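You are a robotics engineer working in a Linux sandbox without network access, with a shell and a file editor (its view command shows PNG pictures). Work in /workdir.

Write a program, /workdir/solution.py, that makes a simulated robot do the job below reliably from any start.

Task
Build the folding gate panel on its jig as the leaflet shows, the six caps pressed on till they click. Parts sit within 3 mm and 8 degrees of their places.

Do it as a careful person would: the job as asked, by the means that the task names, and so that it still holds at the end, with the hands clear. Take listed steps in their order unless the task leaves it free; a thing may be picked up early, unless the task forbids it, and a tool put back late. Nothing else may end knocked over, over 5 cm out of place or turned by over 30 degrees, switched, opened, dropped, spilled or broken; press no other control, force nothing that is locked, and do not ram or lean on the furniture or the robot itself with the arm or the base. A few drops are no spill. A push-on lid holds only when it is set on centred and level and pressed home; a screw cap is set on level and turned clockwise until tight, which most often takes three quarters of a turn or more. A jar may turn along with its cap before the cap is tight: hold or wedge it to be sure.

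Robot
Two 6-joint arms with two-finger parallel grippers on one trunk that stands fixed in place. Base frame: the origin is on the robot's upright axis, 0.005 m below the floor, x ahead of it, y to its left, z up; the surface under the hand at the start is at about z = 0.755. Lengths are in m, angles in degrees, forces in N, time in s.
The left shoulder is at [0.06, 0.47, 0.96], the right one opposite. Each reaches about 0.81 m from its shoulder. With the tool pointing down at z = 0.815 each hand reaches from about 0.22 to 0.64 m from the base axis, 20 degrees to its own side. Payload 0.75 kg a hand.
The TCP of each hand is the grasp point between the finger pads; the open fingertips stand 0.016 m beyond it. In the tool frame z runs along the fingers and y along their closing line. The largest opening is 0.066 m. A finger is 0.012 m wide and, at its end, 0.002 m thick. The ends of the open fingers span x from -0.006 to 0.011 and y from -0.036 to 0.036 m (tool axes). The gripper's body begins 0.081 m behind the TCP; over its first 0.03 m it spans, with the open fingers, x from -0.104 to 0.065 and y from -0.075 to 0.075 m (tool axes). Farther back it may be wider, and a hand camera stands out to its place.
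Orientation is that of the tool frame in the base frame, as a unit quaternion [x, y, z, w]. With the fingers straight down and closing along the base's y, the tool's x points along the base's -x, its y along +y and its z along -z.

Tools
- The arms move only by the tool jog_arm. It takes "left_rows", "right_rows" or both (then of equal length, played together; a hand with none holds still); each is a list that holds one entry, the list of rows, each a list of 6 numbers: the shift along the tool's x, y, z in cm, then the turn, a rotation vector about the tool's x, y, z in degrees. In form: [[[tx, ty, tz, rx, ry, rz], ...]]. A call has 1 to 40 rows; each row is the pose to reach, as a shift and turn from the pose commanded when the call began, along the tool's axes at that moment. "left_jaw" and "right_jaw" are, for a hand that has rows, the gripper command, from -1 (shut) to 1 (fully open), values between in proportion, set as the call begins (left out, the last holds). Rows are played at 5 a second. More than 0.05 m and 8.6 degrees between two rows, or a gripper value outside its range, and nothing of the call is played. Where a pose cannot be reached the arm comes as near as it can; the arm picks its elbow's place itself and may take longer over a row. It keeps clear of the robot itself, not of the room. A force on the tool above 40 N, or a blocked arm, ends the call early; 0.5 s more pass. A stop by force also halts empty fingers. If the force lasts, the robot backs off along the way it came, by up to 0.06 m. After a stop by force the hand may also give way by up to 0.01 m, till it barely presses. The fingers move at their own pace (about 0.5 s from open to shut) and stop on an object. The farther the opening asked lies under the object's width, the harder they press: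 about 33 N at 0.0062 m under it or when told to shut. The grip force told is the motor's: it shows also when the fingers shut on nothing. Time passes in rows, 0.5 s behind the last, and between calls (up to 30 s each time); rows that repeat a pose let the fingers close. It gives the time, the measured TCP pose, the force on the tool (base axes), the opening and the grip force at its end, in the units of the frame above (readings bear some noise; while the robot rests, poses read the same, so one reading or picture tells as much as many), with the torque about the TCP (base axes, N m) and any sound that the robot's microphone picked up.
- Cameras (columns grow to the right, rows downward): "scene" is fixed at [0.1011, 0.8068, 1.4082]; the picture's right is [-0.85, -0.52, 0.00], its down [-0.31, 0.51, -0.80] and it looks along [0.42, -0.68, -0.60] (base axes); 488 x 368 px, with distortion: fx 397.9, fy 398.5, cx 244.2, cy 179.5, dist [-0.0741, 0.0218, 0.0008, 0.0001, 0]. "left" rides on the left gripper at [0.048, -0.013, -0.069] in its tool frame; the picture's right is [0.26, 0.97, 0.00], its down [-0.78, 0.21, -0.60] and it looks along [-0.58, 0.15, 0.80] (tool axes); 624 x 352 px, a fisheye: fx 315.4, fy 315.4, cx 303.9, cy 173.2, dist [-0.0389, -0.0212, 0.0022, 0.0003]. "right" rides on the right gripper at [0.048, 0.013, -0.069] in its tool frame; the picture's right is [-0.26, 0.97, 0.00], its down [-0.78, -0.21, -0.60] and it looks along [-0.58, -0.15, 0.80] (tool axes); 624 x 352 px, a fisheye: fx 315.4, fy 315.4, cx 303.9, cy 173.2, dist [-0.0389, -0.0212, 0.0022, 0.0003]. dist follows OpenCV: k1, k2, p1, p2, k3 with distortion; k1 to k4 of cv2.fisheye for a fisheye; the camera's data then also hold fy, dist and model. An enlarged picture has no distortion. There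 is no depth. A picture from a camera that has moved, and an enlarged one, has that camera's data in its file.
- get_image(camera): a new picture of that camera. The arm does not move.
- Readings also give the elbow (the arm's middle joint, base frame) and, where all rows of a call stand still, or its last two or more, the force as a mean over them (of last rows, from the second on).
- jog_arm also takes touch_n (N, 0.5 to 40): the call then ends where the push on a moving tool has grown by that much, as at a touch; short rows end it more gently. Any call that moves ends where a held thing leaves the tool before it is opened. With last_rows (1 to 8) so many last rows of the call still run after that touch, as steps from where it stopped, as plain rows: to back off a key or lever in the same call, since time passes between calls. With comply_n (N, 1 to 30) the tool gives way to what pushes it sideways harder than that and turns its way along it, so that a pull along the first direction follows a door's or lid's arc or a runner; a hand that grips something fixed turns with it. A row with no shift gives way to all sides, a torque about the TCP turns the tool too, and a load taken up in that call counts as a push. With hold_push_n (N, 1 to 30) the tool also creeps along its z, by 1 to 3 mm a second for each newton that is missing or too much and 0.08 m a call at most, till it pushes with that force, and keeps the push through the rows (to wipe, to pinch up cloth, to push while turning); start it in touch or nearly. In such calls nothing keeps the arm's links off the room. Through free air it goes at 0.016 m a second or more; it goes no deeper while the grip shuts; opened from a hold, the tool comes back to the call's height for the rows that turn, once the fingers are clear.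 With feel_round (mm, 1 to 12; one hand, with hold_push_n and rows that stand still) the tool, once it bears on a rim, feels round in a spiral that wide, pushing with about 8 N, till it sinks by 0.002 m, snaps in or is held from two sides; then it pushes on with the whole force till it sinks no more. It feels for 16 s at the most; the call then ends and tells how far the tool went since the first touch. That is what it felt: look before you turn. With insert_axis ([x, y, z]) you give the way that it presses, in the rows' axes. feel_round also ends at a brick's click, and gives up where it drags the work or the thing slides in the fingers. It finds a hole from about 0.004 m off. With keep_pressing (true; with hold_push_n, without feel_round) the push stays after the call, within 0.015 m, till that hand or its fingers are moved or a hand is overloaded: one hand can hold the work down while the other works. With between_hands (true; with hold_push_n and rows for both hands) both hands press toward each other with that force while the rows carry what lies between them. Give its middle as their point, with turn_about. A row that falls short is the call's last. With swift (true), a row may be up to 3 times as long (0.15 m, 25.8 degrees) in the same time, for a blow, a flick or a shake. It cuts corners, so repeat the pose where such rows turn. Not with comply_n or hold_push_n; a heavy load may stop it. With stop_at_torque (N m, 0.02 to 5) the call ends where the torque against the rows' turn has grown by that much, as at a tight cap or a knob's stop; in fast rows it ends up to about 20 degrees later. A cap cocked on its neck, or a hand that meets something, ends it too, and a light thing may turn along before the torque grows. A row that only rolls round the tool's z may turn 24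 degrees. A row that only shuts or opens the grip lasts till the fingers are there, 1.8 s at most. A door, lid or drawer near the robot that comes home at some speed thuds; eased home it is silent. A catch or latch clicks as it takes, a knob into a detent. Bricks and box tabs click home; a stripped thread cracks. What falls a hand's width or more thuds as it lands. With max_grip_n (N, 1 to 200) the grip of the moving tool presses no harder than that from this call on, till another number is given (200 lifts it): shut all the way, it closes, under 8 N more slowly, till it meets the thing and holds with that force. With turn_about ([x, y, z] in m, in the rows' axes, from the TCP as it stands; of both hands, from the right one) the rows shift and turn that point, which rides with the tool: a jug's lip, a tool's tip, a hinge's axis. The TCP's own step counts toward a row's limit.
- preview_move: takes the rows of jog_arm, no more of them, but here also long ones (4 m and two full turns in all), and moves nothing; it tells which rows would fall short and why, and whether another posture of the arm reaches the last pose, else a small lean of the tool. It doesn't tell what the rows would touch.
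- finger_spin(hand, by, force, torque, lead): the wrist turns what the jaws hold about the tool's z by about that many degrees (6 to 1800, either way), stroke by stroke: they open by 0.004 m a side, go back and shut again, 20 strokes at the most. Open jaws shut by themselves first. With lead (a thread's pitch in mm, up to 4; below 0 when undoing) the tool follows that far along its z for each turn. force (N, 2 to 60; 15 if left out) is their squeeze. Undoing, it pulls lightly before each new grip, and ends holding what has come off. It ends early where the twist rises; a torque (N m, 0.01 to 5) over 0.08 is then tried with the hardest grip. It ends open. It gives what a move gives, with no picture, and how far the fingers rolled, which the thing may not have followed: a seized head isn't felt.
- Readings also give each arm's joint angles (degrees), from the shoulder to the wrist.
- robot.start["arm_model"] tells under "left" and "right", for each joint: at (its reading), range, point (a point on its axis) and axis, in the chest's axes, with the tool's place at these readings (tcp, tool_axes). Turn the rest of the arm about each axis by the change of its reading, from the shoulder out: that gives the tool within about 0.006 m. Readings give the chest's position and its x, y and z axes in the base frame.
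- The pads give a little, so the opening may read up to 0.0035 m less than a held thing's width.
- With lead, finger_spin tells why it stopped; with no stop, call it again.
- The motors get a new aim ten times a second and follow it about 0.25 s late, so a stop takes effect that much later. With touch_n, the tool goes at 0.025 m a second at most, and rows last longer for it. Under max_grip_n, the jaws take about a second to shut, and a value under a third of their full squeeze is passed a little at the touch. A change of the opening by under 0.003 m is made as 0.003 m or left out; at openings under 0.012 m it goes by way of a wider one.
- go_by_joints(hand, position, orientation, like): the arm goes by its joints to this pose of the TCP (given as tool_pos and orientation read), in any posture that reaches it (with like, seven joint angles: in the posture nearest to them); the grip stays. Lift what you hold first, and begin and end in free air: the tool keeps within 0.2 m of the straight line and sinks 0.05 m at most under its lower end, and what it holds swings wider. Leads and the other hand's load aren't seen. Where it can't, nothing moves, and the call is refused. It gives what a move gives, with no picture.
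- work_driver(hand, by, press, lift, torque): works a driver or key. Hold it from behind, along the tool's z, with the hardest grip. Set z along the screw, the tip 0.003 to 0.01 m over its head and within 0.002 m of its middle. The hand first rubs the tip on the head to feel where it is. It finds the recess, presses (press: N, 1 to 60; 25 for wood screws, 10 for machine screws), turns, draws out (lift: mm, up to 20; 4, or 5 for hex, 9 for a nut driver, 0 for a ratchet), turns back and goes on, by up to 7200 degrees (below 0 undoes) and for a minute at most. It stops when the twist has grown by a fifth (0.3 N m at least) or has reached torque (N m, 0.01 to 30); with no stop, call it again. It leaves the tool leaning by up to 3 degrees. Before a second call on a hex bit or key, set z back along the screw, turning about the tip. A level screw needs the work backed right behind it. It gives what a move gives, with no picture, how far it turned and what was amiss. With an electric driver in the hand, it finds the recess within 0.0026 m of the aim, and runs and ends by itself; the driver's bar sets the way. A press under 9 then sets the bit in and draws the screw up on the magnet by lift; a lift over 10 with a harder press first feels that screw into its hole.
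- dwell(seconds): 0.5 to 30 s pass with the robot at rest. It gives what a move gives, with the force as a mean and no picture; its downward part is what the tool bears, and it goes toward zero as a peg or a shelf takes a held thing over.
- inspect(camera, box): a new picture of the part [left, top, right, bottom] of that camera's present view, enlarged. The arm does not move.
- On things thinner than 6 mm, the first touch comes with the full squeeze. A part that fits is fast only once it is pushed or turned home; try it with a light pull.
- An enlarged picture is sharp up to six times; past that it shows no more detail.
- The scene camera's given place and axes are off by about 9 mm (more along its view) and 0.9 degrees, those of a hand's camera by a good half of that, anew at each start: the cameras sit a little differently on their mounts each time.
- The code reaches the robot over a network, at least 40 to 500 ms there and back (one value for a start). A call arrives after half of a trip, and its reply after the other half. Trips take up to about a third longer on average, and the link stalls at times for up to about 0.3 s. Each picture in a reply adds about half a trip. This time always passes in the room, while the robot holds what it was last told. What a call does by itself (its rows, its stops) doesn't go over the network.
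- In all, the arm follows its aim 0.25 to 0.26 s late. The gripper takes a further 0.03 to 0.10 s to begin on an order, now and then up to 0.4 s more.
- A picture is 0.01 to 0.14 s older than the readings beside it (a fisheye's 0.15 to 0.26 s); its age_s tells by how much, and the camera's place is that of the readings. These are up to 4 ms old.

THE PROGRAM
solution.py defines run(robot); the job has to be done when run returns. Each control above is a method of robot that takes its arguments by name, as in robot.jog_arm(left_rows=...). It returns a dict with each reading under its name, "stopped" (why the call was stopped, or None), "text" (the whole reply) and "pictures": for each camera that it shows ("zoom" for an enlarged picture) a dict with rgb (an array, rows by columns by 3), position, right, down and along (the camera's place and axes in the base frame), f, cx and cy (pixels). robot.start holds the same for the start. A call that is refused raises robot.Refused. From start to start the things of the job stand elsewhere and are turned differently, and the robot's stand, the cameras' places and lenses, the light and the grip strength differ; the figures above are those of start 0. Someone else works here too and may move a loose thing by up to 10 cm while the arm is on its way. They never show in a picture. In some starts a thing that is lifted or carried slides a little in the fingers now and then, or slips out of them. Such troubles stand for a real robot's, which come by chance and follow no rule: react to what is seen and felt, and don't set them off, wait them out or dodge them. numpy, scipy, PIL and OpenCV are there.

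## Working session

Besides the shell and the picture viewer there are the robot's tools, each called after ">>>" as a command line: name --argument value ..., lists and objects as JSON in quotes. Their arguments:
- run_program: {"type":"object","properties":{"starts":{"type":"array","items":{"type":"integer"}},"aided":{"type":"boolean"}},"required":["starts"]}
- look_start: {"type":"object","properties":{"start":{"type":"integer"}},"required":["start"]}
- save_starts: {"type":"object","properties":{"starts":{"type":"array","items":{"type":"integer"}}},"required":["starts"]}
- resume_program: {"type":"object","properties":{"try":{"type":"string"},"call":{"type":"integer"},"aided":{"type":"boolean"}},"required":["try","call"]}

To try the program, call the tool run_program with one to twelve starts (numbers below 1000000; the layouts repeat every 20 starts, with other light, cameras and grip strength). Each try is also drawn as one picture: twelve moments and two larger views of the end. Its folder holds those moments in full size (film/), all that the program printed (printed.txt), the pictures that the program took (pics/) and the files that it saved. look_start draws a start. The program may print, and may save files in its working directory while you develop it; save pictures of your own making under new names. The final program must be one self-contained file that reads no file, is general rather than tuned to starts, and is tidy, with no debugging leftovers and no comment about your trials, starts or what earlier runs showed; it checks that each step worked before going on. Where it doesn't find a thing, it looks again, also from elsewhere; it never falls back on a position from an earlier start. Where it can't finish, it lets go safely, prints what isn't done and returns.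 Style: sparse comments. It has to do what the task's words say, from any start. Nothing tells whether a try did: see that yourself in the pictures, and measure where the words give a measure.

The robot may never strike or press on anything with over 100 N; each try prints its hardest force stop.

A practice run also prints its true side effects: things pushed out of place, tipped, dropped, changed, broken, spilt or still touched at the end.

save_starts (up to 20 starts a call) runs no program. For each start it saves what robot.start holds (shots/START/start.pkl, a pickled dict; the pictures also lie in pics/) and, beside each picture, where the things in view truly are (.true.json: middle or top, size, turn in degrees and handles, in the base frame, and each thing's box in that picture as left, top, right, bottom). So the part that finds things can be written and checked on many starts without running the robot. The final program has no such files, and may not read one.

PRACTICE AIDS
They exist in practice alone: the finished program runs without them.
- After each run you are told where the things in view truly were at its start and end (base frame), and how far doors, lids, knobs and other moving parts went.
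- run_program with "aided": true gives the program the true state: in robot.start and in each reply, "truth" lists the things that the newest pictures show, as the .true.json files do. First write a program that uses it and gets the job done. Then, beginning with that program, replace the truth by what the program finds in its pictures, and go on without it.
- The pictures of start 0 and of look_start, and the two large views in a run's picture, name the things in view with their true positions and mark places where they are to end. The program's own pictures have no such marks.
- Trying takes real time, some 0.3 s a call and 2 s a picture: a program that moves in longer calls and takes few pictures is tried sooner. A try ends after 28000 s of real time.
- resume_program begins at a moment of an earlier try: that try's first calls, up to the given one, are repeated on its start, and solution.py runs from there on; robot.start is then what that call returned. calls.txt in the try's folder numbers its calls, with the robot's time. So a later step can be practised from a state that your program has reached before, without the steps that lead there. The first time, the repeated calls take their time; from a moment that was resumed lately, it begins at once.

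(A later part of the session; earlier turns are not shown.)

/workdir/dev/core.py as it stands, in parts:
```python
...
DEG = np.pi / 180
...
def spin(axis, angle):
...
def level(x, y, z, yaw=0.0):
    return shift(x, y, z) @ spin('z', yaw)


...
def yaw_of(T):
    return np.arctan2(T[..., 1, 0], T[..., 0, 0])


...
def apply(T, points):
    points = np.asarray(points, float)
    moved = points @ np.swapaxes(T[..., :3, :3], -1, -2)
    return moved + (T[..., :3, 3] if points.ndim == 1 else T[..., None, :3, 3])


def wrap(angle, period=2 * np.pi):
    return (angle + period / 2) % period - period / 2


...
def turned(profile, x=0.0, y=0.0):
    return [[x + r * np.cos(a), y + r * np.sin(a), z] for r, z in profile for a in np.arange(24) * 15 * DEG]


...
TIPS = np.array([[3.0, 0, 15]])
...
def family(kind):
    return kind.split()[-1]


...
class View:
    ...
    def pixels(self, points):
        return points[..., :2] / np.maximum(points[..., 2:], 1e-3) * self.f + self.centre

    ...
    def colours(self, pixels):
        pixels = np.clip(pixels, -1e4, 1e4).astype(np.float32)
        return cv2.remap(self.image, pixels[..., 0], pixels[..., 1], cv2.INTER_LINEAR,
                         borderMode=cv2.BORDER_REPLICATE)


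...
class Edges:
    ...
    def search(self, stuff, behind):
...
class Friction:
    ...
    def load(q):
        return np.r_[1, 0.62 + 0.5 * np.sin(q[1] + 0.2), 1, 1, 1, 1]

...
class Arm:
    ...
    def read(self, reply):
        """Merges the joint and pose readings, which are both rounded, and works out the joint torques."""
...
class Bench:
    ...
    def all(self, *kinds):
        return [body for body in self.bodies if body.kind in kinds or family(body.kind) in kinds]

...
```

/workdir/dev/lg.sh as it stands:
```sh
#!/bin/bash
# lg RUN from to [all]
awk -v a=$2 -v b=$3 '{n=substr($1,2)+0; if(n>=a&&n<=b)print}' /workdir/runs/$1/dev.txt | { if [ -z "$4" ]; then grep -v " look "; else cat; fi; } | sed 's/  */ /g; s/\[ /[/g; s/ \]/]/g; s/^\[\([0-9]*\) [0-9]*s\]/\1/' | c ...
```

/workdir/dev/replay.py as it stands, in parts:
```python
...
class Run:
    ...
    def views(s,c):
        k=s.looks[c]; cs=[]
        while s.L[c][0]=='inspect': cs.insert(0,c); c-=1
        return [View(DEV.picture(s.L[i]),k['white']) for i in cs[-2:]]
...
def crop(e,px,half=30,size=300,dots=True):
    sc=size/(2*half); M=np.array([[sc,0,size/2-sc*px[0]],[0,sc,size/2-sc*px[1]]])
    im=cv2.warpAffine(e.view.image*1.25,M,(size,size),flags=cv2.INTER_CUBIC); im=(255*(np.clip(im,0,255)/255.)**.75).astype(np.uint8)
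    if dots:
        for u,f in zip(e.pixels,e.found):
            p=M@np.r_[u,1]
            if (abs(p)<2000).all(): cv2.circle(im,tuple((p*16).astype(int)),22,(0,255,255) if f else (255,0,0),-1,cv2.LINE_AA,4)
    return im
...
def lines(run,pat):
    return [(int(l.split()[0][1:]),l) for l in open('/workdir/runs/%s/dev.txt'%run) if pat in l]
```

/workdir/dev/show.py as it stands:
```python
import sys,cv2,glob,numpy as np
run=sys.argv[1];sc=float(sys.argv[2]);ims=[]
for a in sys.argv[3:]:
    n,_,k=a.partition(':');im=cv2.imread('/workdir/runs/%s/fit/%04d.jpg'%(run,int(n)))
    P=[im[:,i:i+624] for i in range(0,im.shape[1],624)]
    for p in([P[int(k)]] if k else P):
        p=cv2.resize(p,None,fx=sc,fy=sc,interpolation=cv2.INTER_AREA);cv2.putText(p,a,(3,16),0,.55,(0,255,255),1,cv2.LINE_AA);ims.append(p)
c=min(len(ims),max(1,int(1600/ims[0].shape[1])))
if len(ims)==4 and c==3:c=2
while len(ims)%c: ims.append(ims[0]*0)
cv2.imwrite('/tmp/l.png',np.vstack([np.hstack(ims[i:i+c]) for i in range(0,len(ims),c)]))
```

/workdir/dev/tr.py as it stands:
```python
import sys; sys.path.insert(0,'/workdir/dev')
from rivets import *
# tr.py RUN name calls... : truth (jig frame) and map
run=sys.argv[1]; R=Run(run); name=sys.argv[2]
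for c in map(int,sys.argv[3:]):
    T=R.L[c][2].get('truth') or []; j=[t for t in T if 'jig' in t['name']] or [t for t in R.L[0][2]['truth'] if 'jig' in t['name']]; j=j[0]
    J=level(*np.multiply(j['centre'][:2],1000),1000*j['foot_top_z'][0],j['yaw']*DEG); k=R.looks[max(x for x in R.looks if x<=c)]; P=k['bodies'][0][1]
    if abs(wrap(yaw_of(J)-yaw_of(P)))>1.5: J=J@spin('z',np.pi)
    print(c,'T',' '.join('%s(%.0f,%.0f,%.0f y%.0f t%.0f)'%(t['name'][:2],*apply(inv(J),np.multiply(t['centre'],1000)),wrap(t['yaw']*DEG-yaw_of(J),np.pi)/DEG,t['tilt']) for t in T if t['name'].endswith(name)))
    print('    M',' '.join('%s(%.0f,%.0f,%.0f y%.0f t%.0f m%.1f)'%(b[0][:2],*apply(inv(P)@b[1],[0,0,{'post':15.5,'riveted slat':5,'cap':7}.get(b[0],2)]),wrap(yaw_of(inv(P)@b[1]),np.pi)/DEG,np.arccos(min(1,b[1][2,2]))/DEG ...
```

View /tmp/l.png

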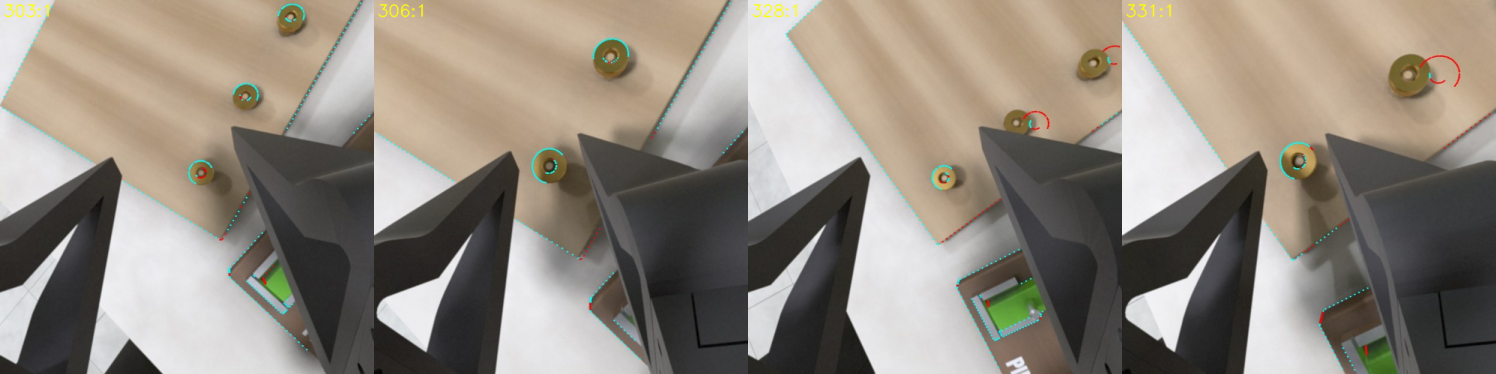

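```bash
cd /workdir; cat > dev/slides.py <<'E'
import sys,glob,os; sys.path.insert(0,'/workdir/dev')
from replay import *
NAME={'post':'gate post','cap':'press cap','spacer':'brass spacer'}
H={'post':15.5,'riveted slat':5,'cap':7}
err={}
for d in sorted(sum([glob.glob('/workdir/runs/%s*'%p) for p in sys.argv[1:]],[])):
    run=os.path.basename(d); R=Run(run); prev=None
    for c in sorted(R.looks):
        k=R.looks[c]; held=[b for b in k['bodies'] if b[2]]
        T=R.L[c-1][2].get('truth') or []; T=T+(R.L[c][2].get('truth') or [])
        if not held: prev=None; continue
        b=held[0]; j=[t for t in T if 'jig' in t['name']]
        if not j: continue
        j=j[0]; J=level(*np.multiply(j['centre'][:2],1000),1000*j['foot_top_z'][0],j['yaw']*DEG); P=k['bodies'][0][1]
        if abs(wrap(yaw_of(J)-yaw_of(P)))>1.5: J=J@spin('z',np.pi)
        m=apply(b[1],[0,0,H.get(b[0],2)])
        ts=[(apply(P@inv(J),np.multiply(t['centre'],1000)),t['tilt']) for t in T if t['name']==NAME.get(b[0],b[0])]
        if not ts: continue
        p,tilt=min(ts,key=lambda t:norm(t[0]-m))
        if norm(p-m)>25: continue
        onjig=(abs(apply(inv(P),m)[:2])<[150,125]).all() and m[2]<830
        if onjig: err.setdefault(family(b[0]),[]).append([*(m-p),np.arccos(min(1,b[1][2,2]))/DEG-tilt,b[4]])
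        loc=apply(inv(k['tool']),p); est=apply(inv(k['tool']),m)
        if prev is not None and (norm(loc-prev[0])>3.5 or abs(tilt-prev[2])>6 and onjig or norm(est-prev[1])>3): print(run[-2:],c,b[0][:3],'true',(loc-prev[0]).round(0),'tilt %.0f>%.0f'%(prev[2],tilt),'est',(est-prev[1]).round(0),'m%.1f'%b[4])
        prev=loc,est,tilt
for k,v in err.items():
    v=np.array(v); print(k,len(v),'median',np.median(v,0),'mad',1.5*np.median(abs(v-np.median(v,0)),0),'z pct',np.percentile(v[:,2],[2,10,90,98]))
E
python dev/slides.py 024 2>&1 | tail -70 | cut -c1-150
```

```text
11 122 pos true [-1. -0. -0.] tilt 1>2 est [-0. -1. -4.] m0.9
11 459 pla true [-0. -4.  1.] tilt 0>1 est [-0.  0.  0.] m0.9
11 540 pla true [-1. -4.  0.] tilt 0>3 est [-0. -0.  0.] m0.9
11 649 pla true [-1.  1.  3.] tilt 3>7 est [-2. -0.  0.] m0.9
11 652 pla true [-2.  6. -6.] tilt 7>0 est [-1. -0.  2.] m0.9
11 726 spa true [-3. -2.  0.] tilt 1>1 est [ 1. -0. -1.] m1.0
11 1262 cap true [3. 1. 3.] tilt 0>0 est [ 0.  0. -1.] m1.0
20 270 riv true [-1. -5. -1.] tilt 0>0 est [-0.  0.  0.] m0.9
20 314 riv true [-1. -5.  0.] tilt 0>0 est [ 0.  0. -0.] m0.9
20 355 pla true [-1. -4.  1.] tilt 0>0 est [-0. -0.  1.] m0.9
20 428 pla true [-1. -3.  0.] tilt 1>1 est [-0.  0.  0.] m0.8
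20 603 cap true [-3.  0. -2.] tilt 1>0 est [ 0. -0. -1.] m0.8
20 683 cap true [ 3. -2.  2.] tilt 1>1 est [ 0.  0. -0.] m0.9
20 845 cap true [ 2. -1.  3.] tilt 1>0 est [-0.  0. -0.] m0.9
20 1173 cap true [0. 3. 2.] tilt 89>179 est [-0.  0. -0.] m0.8
20 1541 cap true [ 3. -2.  2.] tilt 178>154 est [ 1. -1. -1.] m0.5
20 1585 cap true [-0.  4. -2.] tilt 180>180 est [ 1.  0. -2.] m0.9
20 1640 cap true [ 1. -1.  1.] tilt 179>157 est [ 2.  1. -3.] m0.7
20 1643 cap true [ 1. -1.  0.] tilt 157>178 est [-2. -1.  2.] m0.7
21 313 pla true [-5. -0. -1.] tilt 1>1 est [-0.  0.  0.] m1.0
21 389 spa true [-3. -5. -1.] tilt 2>2 est [-0. -0.  0.] m0.9
21 401 spa true [ 0.  0. -1.] tilt 2>23 est [ 1.  0. -1.] m0.8
21 408 spa true [0. 0. 0.] tilt 23>2 est [0. 0. 0.] m0.9
21 448 spa true [-3. -3. -2.] tilt 0>1 est [ 1.  0. -1.] m0.9
21 482 cap true [ 1.  5. -1.] tilt 1>1 est [-0.  0. -0.] m0.7
21 538 cap true [5. 1. 2.] tilt 0>1 est [-0.  0.  0.] m0.9
21 585 cap true [ 0.  6. -0.] tilt 0>1 est [ 1.  0. -1.] m0.8
21 633 cap true [5. 0. 1.] tilt 0>1 est [ 0.  0. -0.] m1.0
22 40 pos true [-4. -1. -1.] tilt 1>0 est [0. 0. 0.] m1.0
22 225 pos true [-1.  3.  4.] tilt 0>1 est [-0. -0.  4.] m0.9
22 370 riv true [-1.  5. -0.] tilt 0>1 est [-0. -0.  0.] m0.9
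22 413 riv true [-0.  4.  1.] tilt 0>1 est [ 0. -0.  0.] m1.0
22 446 pla true [-1.  5. -0.] tilt 1>0 est [ 0. -0. -0.] m0.9
24 195 pos true [ 1. -1. -1.] tilt 91>91 est [-1. -1.  5.] m0.7
28 905 cap true [-4. -2. -3.] tilt 0>0 est [ 0.  0. -1.] m0.9
35 137 pos true [-1.  1.  7.] tilt 0>1 est [-2. -0.  3.] m0.9
35 255 spa true [-0.  1. -1.] tilt 1>24 est [ 0.  0. -1.] m0.9
35 305 spa true [ 2. -2.  3.] tilt 0>0 est [ 0. -0. -1.] m1.0
35 335 spa true [ 3. -0.  3.] tilt 0>0 est [ 1. -0. -1.] m1.0
37 50 pos true [3. 2. 1.] tilt 1>1 est [-0.  0. -0.] m1.0
37 362 spa true [0. 2. 0.] tilt 1>1 est [ 2.  1. -4.] m1.0
37 378 spa true [-0. -0. -0.] tilt 1>1 est [-1. -1.  3.] m0.6
37 505 riv true [ 3. -0.  3.] tilt 0>1 est [-0.  0.  1.] m1.0
37 792 cap true [ 3. -3.  2.] tilt 3>0 est [ 4.  0. -8.] m1.0
37 843 cap true [ 0.  7. -1.] tilt 0>1 est [ 0.  0. -0.] m0.9
37 889 cap true [ 1.  6. -1.] tilt 1>1 est [ 1.  0. -1.] m0.9
post 102 median [-0.37  0.04  0.29 -0.37  0.94] mad [0.74 0.64 0.48 0.5  0.03] z pct [-1.13 -0.46  0.87  1.6 ]
spacer 90 median [ 0.14  0.07  1.02 -0.46  0.91] mad [0.75 0.82 0.81 0.68 0.08] z pct [-1.26 -0.01  2.16  2.63]
slat 95 median [ 0.24  0.04 -0.03  0.13  0.92] mad [0.64 0.64 0.54 0.53 0.05] z pct [-2.55 -0.72  0.57  1.14]
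cap 165 median [  -0.77   -0.26    3.02 -176.59    0.9 ] mad [1.23 0.97 2.11 4.87 0.07] z pct [-0.39  0.33  5.22  5.6 ]
```

```bash
cd /workdir; cat dev/replay.py | head -60; W=130 dev/lg.sh 024_start37 911 945 | cut -c1-110; python dev/tr.py 024_start37 cap 914 940 1041 1050 1064 1118 | cut -c1-200; python - <<'E'
import json,glob,os
for d in sorted(glob.glob('/workdir/shots/*'),key=lambda d:int(os.path.basename(d))):
    seen={}
    for f in glob.glob(d+'/pics/*.true.json'):
        T=json.load(open(f)); T=T if isinstance(T,list) else T.get('things',T)
        for t in T: seen[(t['name'],tuple(t['centre']))]=t
    j=[t for t in seen.values() if 'jig' in t['name']]
    if not j: continue
    z=j[0]['foot_top_z'][0]
    odd=[(t['name'][-6:],t['tilt'],round(1000*(t['foot_top_z'][0]-z))) for t in seen.values() if t['tilt']>5 or 'cap' in t['name'] and not 9<1000*(t['foot_top_z'][0]-z)<12]
    if odd: print(os.path.basename(d),odd,end='; ')
E
```

```text
import sys; sys.path.insert(0,'/workdir/dev')
from core import *
from plot import sheet,plots
class Run:
    def __init__(s,run):
        s.L,s.E=DEV.load(run); s.looks={c:k for c,n,k in s.E if n=='look'}
    def views(s,c):
        k=s.looks[c]; cs=[]
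        while s.L[c][0]=='inspect': cs.insert(0,c); c-=1
        return [View(DEV.picture(s.L[i]),k['white']) for i in cs[-2:]]
    def scene(s,c):
        k=s.looks[c]; B=[]
        for kind,pose,rides,e,m,d in k['bodies']:
            b=Body(kind,pose); b.rides=rides; b.edges=e; b.match=m; b.doubt=d; B.append(b)
        h=Body('hand',k['tool'],hand_solids(k['opening'])); h.rides=True
        return B+[h],k['tool']@k['mount']
def crop(e,px,half=30,size=300,dots=True):
    sc=size/(2*half); M=np.array([[sc,0,size/2-sc*px[0]],[0,sc,size/2-sc*px[1]]])
    im=cv2.warpAffine(e.view.image*1.25,M,(size,size),flags=cv2.INTER_CUBIC); im=(255*(np.clip(im,0,255)/255.)**.75).astype(np.uint8)
    if dots:
        for u,f in zip(e.pixels,e.found):
            p=M@np.r_[u,1]
            if (abs(p)<2000).all(): cv2.circle(im,tuple((p*16).astype(int)),22,(0,255,255) if f else (255,0,0),-1,cv2.LINE_AA,4)
    return im
def edges_at(B,cam,v):
    e=Edges(B,cam,v,1.2,None); e.linearise(B,cam,np.zeros((6,0))); e.choose(np.zeros(e.slopes.shape[1]),1.0); return e
def mock(R,c,before=None):
    k=R.looks[c]; job=Job.__new__(Job); B,cam=R.scene(before or c); job.bodies=[b.loosen(0) for b in B[:-1]]; job.jig=B[0]; job.misfits=0; job.steps=leaflet(); job.daring=0; job.leads=[]
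    a=Arm.__new__(Arm); a.hand=k['hand']; a.mount=k['mount']; a.opening=k['opening']; a.T=k['tool']; a.pose=lambda:a.T; V=R.views(c); a.views=lambda *b:V; a.q=k['q']
    a.camera_doubt=lambda:np.diag(Calibration.NOISE)*.7
    def found_at(cam,t): a.T=cam@inv(a.mount)
    a.found_at=found_at; a.held=next((b for b in job.bodies if b.rides),None); a.hold=inv(a.T)@a.held.pose if a.held else np.eye(4); job.arms=[a]
    return job,a,V
def lines(run,pat):
    return [(int(l.split()[0][1:]),l) for l in open('/workdir/runs/%s/dev.txt'%run) if pat in l]
913 PUT 0.84 0.83/109 col 0.87 [-0.04 -0.67 0.]
916 DOWN 0.0 [-0.58 0.33 -0.49] push -0.12
917 DOWN -2.5 [0.31 0.44 -0.74] push 1.52
918 PRESS [0.36 0. -0.36] [-7.51 -4.96 8.75]
919 PRESS [-1.01 -0.26 -1.5] [-6.15 -3.62 15.31]
920 PRESS [-1.04 -0.44 -1.57] [8.54 6.37 19.34]
921 SOUND heard snap
921 PRESS [-0.12 -0.58 -2.22] [7.98 5.97 22.58]
923 PLAN cap right tilt 27 off 2 cost 0.1 
926 part 0.94 0.88/90 w 50 [1.56 2.72 0. 0. 0. 0.]
929 part 0.95 0.90/130 w 29 [-0.43 -1.35 0. 0. 0. 0.]
936 TAKE miss [1.46 0.67 0.4] push 0.09
940 load 1.00 0.98/98 w 14 [-0.29 -0.07 1.62 -0.23 -0.08 -0.]
944 retry 0.67 0.66 0.73 0.71 4 [0.18 0.22 -1.98]
944 load 0.67 0.66/99 w 14 [0.36 0.2 2.84 0.37 0.14 -0.04]
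944 guides [0.25 0.49]
914 T pr(-1,-85,43 y11 t0) pr(126,86,43 y-37 t1) pr(-125,-86,44 y-18 t0) pr(-385,152,8 y-1 t89)
    M ca(-125,-85,46 y-87 t0 m0.8) ca(-389,-82,18 y-87 t0 m0.1) ca(125,-84,44 y-87 t0 m0.0) ca(-0,-85,44 y-87 t0 m0.0) ca(-383,154,18 y-87 t0 m0.0) ca(127,85,44 y-87 t0 m0.0)
940 T pr(-1,-85,43 y11 t0) pr(126,86,43 y-37 t1) pr(-125,-87,43 y-19 t0) pr(-385,152,8 y-1 t89)
    M ca(-125,-85,44 y-87 t0 m0.0) ca(-385,-86,62 y-58 t1 m1.0) ca(125,-84,44 y-87 t0 m0.0) ca(-0,-85,44 y-87 t0 m0.0) ca(-383,154,18 y-87 t0 m0.4) ca(127,85,44 y-87 t0 m0.0)
1041 T pr(-1,-85,43 y11 t0) pr(126,85,43 y-37 t1) pr(-125,-87,43 y-19 t0) pr(-385,152,8 y-1 t89)
    M ca(-125,-85,44 y-87 t0 m0.0) ca(60,104,22 y0 t0 m0.0) ca(125,-84,44 y-87 t0 m0.0) ca(-0,-85,44 y-87 t0 m0.0) ca(-386,156,18 y-87 t0 m0.7) ca(127,85,44 y-87 t0 m0.0)
1050 T pr(-1,-85,43 y11 t0) pr(126,85,43 y-37 t1) pr(-125,-87,43 y-19 t0) pr(-385,152,8 y-1 t89)
    M ca(-125,-85,44 y-87 t0 m0.0) ca(61,103,22 y0 t0 m0.6) ca(125,-84,44 y-87 t0 m0.7) ca(-0,-85,44 y-87 t0 m0.0) ca(-386,155,8 y-1 t90 m0.2) ca(127,85,44 y-87 t0 m0.7)
1064 T pr(-1,-85,43 y11 t0) pr(126,85,43 y-37 t1) pr(-125,-87,43 y-19 t0) pr(-385,152,8 y-1 t89)
    M ca(-125,-85,44 y-87 t0 m0.0) ca(125,-84,44 y-87 t0 m0.7) ca(-0,-85,44 y-87 t0 m0.0) ca(-386,155,8 y-1 t90 m0.0) ca(127,85,44 y-87 t0 m0.7) ca(61,103,22 y-87 t0 m0.6)
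1118 T pr(0,-85,43 y11 t0) pr(126,85,43 y-37 t1) pr(-125,-86,43 y-19 t0) pr(-385,152,8 y-1 t89)
    M ca(-125,-85,44 y-87 t0 m0.0) ca(125,-84,44 y-87 t0 m0.0) ca(-0,-85,44 y-87 t0 m1.0) ca(-386,155,8 y-1 t90 m0.0) ca(127,85,44 y-87 t0 m0.0) ca(-125,84,46 y-87 t0 m0.9)
1 [('ss cap', 0, 0), ('ss cap', 0, 0)]; 3 [('ss cap', 0, 0)]; 5 [('ss cap', 0, 0)]; 7 [('ss cap', 0, 0)]; 8 [('ss cap', 89, -3)]; 9 [('ss cap', 0, 0)]; 10 [('ss cap', 0, 0)]; 15 [('ss cap', 0, 0)]; 17 [('ss cap', 89, -3)]; 19 [('ss cap', 0, 0)]; 21 [('ss cap', 0, 0), ('ss cap', 0, 0)]; 23 [('ss cap', 0, 0)]; 25 [('ss cap', 0, 0)]; 27 [('ss cap', 0, 0)]; 28 [('ss cap', 89, -4)]; 29 [('ss cap', 0, 0)]; 30 [('ss cap', 0, 0)]; 35 [('ss cap', 0, 0)]; 37 [('ss cap', 89, -3)]; 39 [('ss cap', 0, 0)]; 41 [('ss cap', 0, 0), ('ss cap', 0, 0)]; 43 [('ss cap', 0, 0)]; 45 [('ss cap', 0, 0)]; 47 [('ss cap', 0, 0)]; 48 [('ss cap', 89, -3)]; 49 [('ss cap', 0, 0)]; 50 [('ss cap', 0, 0)]; 55 [('ss cap', 0, 0)]; 57 [('ss cap', 89, -3)]; 59 [('ss cap', 0, 0)]; 5001 [('ss cap', 0, 0), ('ss cap', 0, 0)]; 5003 [('ss cap', 0, 0)]; 5005 [('ss cap', 0, 0)]; 5007 [('ss cap', 0, 0)]; 5008 [('ss cap', 89, -3)]; 5009 [('ss cap', 0, 0)]; 5010 [('ss cap', 0, 0)]; 5015 [('ss cap', 0, 0)]; 5017 [('ss cap', 89, -3)]; 5019 [('ss cap', 0, 0)]; 
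```

```bash
cd /workdir
ls runs/024_start37/cp | sort -n | tail -3; W=110 dev/lg.sh 024_start37 945 1016 | grep -v retry | tr '\n' ';' | sed 's/push/p/g; s/SETTLED/S/g; s/DOWN/D/g; s/PRESS/P/g' | cut -c1-1800; echo; python dev/tr.py 024_start37 slat 1014 | head -1 | cut -c1-200;  python dev/show.py 024_start37 0.6 1042:1 1051:1
```

```text
1073.pkl
1105.pkl
1119.pkl
947 load 0.76 0.72/94 w 14 [-0.07 -0.45 -2.07 -1.3 0.02 0.];950 S [1.09 0.91 0.96] play 0.00;952 load 0.88 0.84/97 w 14 [-0.25 -0.06 0.53 -1.46 0.03 0.03];952 SEEN [1.19 1.13 4.66];956 load 0.92 0.88/90 w 14 [0.13 -0.01 0.06 0.04 -0. -0.];959 S [0.69 1.59 1.75] play 0.00;961 load 0.82 0.74/80 w 14 [0.1 -0.13 0.1 -0.34 0. 0.];961 SEEN [0.42 1.37 4.83];965 load 0.89 0.85/94 w 14 [0.33 -0.09 0.05 -0.29 0. -0.];971 S [-2.04 3.89 1.63] play 0.00;973 load 0.86 0.77/91 w 14 [-0.38 0.1 0.18 0.13 0. -0.];973 SEEN [-1.94 4.34 4.73];977 load 0.93 0.91/94 w 14 [0.35 -0.11 -0.04 0.01 0. 0.];986 S [0.14 1.39 1.64] play 0.00;988 load 0.83 0.78/82 w 14 [-0.33 0.06 0.14 -0.05 -0. 0.];988 SEEN [0.37 1.77 5.];992 load 0.79 0.69/85 w 14 [-0.02 0.02 0.03 0.05 0. 0.];993 S [-2.39 1.91 1.81] play 0.00;995 load 0.79 0.72/85 w 14 [-0.04 0.03 0.05 0.16 0. -0.];995 SEEN [-2.5 1.97 4.94];999 load 0.86 0.83/91 w 14 [0.37 -0.1 -0.06 0.07 0. 0.];1001 S [-0.62 0.06 1.88] play 0.00;1003 load 0.86 0.81/92 w 14 [0.03 -0.01 -0. 0. 0. 0.];1003 SEEN [-0.74 -0.03 4.98];1007 load 0.91 0.89/94 w 14 [-0.02 -0.07 0.24 -0.26 0. -0.];1011 S [0.11 1.34 2.26] play 0.00;1013 load 0.77 0.71/84 w 14 [-0.22 0.08 0.1 -0.16 0. 0.01];1013 SEEN [0.25 1.44 5.31];1014 TROUBLE the cap does not go on;

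1014 T ri(63,0,33 y-36 t0) pl(-63,-0,34 y36 t0) ri(-63,-0,33 y-36 t0) pl(61,-3,41 y38 t3)
```

```bash
cd /workdir; cat > /tmp/ud.py <<'E'
import sys,glob,os; sys.path.insert(0,'/workdir/dev')
from replay import *
res={0:[],1:[]}; ims=[]
for run in ['024_start20','028_start20','024_start11','024_start21','024_start28','024_start37']:
    R=Run(run)
    for c,l in lines(run,' part ')+lines(run,' load '):
        if c not in R.looks: continue
        k=R.looks[c]; T=R.L[c][2].get('truth') or []; j=[t for t in T if 'jig' in t['name']]
        if not j: continue
        j=j[0]; J=level(*np.multiply(j['centre'][:2],1000),1000*j['foot_top_z'][0],j['yaw']*DEG); P=k['bodies'][0][1]
        if abs(wrap(yaw_of(J)-yaw_of(P)))>1.5: J=J@spin('z',np.pi)
        caps=[b for b in k['bodies'] if b[0]=='cap' and b[4]>.6 and b[1][2,2]>.9 and norm(b[1][:2,3]-apply(k['tool'],TIPS[0])[:2])<25]
        if not caps or caps[0][2] and len(res[1])%3 and '20' in run[-2:] and np.random.rand()<.7: continue
        b=caps[0]; m=apply(b[1],[0,0,7])
        ts=[(apply(P@inv(J),np.multiply(t['centre'],1000)),t['tilt']) for t in T if 'cap' in t['name']]
        p,tilt=min(ts,key=lambda t:norm(t[0]-m))
        if norm(p-m)>12 or 10<tilt<170: continue
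        v=R.views(c)[1]; cam=k['tool']@k['mount']
        g=lambda r,z=14: np.median(v.colours(v.pixels(apply(inv(cam)@b[1],np.array(turned([(r,z)]))))[None]).mean(-1))
        res[int(tilt>90)].append((g(1.2),g(2),g(4.8),g(6),b[2]))
        if tilt>90 and len(ims)<6 and np.random.rand()<.25 or tilt<90 and g(1.2)<.9*g(4.8) and len(ims)<8:
            e=type('E',(),{'view':v}); ims.append(crop(e,v.pixels(apply(inv(cam),m)),50,160,False))
for u in res:
    a=np.array(res[u]); print(u,len(a))
    for held in (0,1):
        b=a[a[:,4]==held]; print(' held',held,len(b),'levels',np.median(b,0)[:4],'ratio',np.percentile((b[:,0]+2)/(b[:,2]+2),[0,5,50,95,100]))
cv2.imwrite('/tmp/l.png',np.hstack(ims)[...,::-1])
E
python /tmp/ud.py; python - <<'E'
import glob,re
out={}
for f in sorted(glob.glob('/workdir/runs/024*/dev.txt')):
    L=open(f).read().split('\n')
    for a,b in zip(L,L[1:]):
        if 'PUT' in a and 'DONE' in b:
            m=re.search(r'PUT (\S+) (\S+)/\S+ col (\S+) \[(.*)\]',a); v=list(map(float,m[4].split())); k=b.split()[3]
            if k in('post','riveted','plain'): out.setdefault(k,[]).append('%s(%.0f,%.0f)'%(m[2][1:],v[2],v[5]))
for k in out: print(k,' '.join(out[k]))
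E
```

```text
0 198
 held 0 78 levels [35.32 34.97 34.53 28.57] ratio [0.91 0.93 1.01 1.14 1.19]
 held 1 120 levels [15.02 14.98 14.21 16.35] ratio [0.79 0.89 1.09 1.42 1.54]
1 82
 held 0 21 levels [ 2.08  3.24 20.96 21.65] ratio [0.08 0.09 0.18 0.23 0.25]
 held 1 61 levels [ 2.17  3.95 34.55 35.24] ratio [0.07 0.08 0.11 0.24 0.32]
post .75(-1,0) .83(-0,-0) .83(-0,-0) .81(-1,1) .88(-1,-0) .90(-1,1) .75(-0,1) .71(-0,3) .78(0,-1) .79(-1,-1) .63(-1,-1) .84(-1,-1) .89(-1,-1) .83(-0,-1) .08(-7,-8) .92(-1,-0) .83(-1,0) .83(-0,0) .72(-0,2) .90(-0,1) .84(0,0) .73(-0,-1) .74(-1,-1) .93(-1,-0)
riveted .41(0,5) .33(0,5) .80(-1,-1) .75(-0,-0) .56(-1,-1) .65(-1,-0) .78(-1,-1) .87(-1,-1) .39(0,3) .71(-0,-0) .57(0,-1) .61(-1,-1) .45(-0,3) .75(-1,-0)
plain .73(1,-1) .61(0,-1) .78(-1,-1) .79(-0,-0) .91(-0,-1) .69(0,-0) .65(-1,-0) .80(-0,-1) .85(-1,-1) .87(-1,0) .80(-1,-1) .62(-1,-0) .44(3,-1) .74(-0,-0)
```

```bash
cd /workdir; for r in runs/024*; do grep -B1 "DONE riv" $r/dev.txt | grep PUT | awk -v r=$(basename $r) '{split($5,a,"/"); if(a[1]<0.6) print r, substr($1,2)}'; done | while read r c; do echo $r $(python dev/tr.py $r "riveted slat" $c $((c+20)) $((c+150)) 2>/dev/null| grep " T " | cut -c1-70); W=90 dev/lg.sh $r $((c-14)) $c | grep "DOWN\|SEEN" | tr '\n' ';'; echo; done
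```

```text
024_start11 358 T ri(62,0,33 y-36 t0) ri(-330,19,26 y0 t0) 378 T ri(62,0,33 y-36 t0) ri(-63,65,29 y0 t0) 508 T ri(61,0,33 y-36 t0) ri(-62,-0,33 y-36 t0)
348 DOWN 15.5 [0.75 -0.73 0.34 0.71 -0.8 1.91] push -0.17;349 DOWN 12.0 [0.83 -0.85 -1.05 0.69 -1.16 -0.4] push -0.25;351 SEEN [0.6 -0.71 -6.17 0.5 -0.95 -5.9];352 DOWN 5.5 [0.15 -0.51 2.03 0.18 -0.4 4.41] push -2.05;353 DOWN -0.5 [-0.79 -0.01 0.21 -0.87 -0.18 0.32] push -0.35;
024_start11 440 T ri(62,0,33 y-36 t0) ri(-61,-0,33 y-36 t0) 460 T ri(62,0,33 y-36 t0) ri(-61,-0,33 y-36 t0) 590 T ri(62,1,34 y-36 t0) ri(-63,0,34 y-36 t1)
430 DOWN 15.5 [0.48 -0.31 1.28 0.55 -0.15 -0.09] push -0.26;431 DOWN 12.0 [1. -0.77 2.59 0.93 -0.92 1.84] push -0.62;433 SEEN [1.04 -0.81 -2.78 1.04 -0.81 -3.15];434 DOWN 5.5 [1.42 -1.17 -2.05 1.29 -1.45 -0.58] push -0.19;435 DOWN -0.5 [0.69 -0.31 -0.74 0.6 -0.48 1.18] push -0.3;
024_start21 259 T ri(-245,-80,26 y9 t0) ri(62,0,33 y-37 t0) 279 T ri(-64,2,56 y-36 t1) ri(62,0,33 y-37 t0) 409 T ri(-63,0,33 y-36 t0) ri(62,0,33 y-37 t0)
249 DOWN 15.5 [0.2 -0.98 -2.16 1.67 -1.12 -0.07] push 0.39;250 DOWN 12.0 [-0.21 -0.69 -1.86 0.8 -0.79 0.78] push -0.15;252 SEEN [0.37 -0.55 -7.53 0.6 -0.61 -3.24];253 DOWN 5.5 [-0. -0.01 -0.15 -0.41 0. 3.03] push -2.37;254 DOWN -0.5 [-0.49 0.13 -0.17 -0.29 0.1 2.5] push 0.57;
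024_start28 315 T ri(-249,20,26 y0 t0) ri(64,-0,33 y-36 t0) 335 T ri(-63,0,56 y-37 t0) ri(64,-0,33 y-36 t0) 465 T ri(-63,0,33 y-36 t0) ri(63,-1,33 y-36 t0)
305 DOWN 15.5 [-0.33 0.09 -0.48 -0.15 0.39 -0.33] push 0.3;306 DOWN 12.0 [-0.19 0.39 -0.95 -0.07 0.58 -1.12] push -0.08;308 SEEN [-0.5 0.24 -5.99 -0.33 0.51 -5.93];309 DOWN 5.5 [-0.38 0.47 -0.6 -0.4 0.44 -0.03] push -0.21;310 DOWN -0.5 [-0.34 0.77 0.31 -0.42 0.65 0.65] push 0.24;
024_start35 433 T ri(62,0,33 y-36 t0) ri(-65,-310,26 y77 t0) 453 T ri(62,0,33 y-36 t0) ri(-64,-1,53 y-36 t0) 583 T ri(62,1,33 y-36 t0) ri(-62,-0,33 y-36 t0)
423 DOWN 15.5 [0.78 0.22 1.26 -0.06 0.55 0.5] push 0.36;424 DOWN 12.0 [0.14 0.73 0.45 -0.16 0.85 -0.37] push -0.23;426 SEEN [-0. 1.36 -5.04 -0.21 1.44 -5.4];427 DOWN 5.5 [-0.16 1.12 1.31 -0.38 1.2 0.96] push 0.49;428 DOWN -0.5 [-0.23 0.61 -0.54 -0.09 0.56 -0.57] push 0.49;
024_start37 484 T ri(63,0,33 y-36 t0) ri(-331,19,26 y0 t0) 504 T ri(63,0,33 y-36 t0) ri(-61,2,94 y-36 t1) 634 T ri(62,1,33 y-36 t0) ri(-63,-0,33 y-36 t0)
474 DOWN 15.5 [-0.38 -0.09 1.7 -0.36 -0.04 -1.01] push -0.28;475 DOWN 12.0 [0.8 -0.47 2.74 0.59 -0.72 1.] push -0.27;477 SEEN [0.63 -0.58 -2.34 0.3 -0.98 -4.16];478 DOWN 5.5 [0.66 -0.01 -0. 0.31 -0.44 -0.49] push -0.22;479 DOWN -0.5 [-0.6 0.13 0.1 -0.39 0.39 -0.25] push 0.76;
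```

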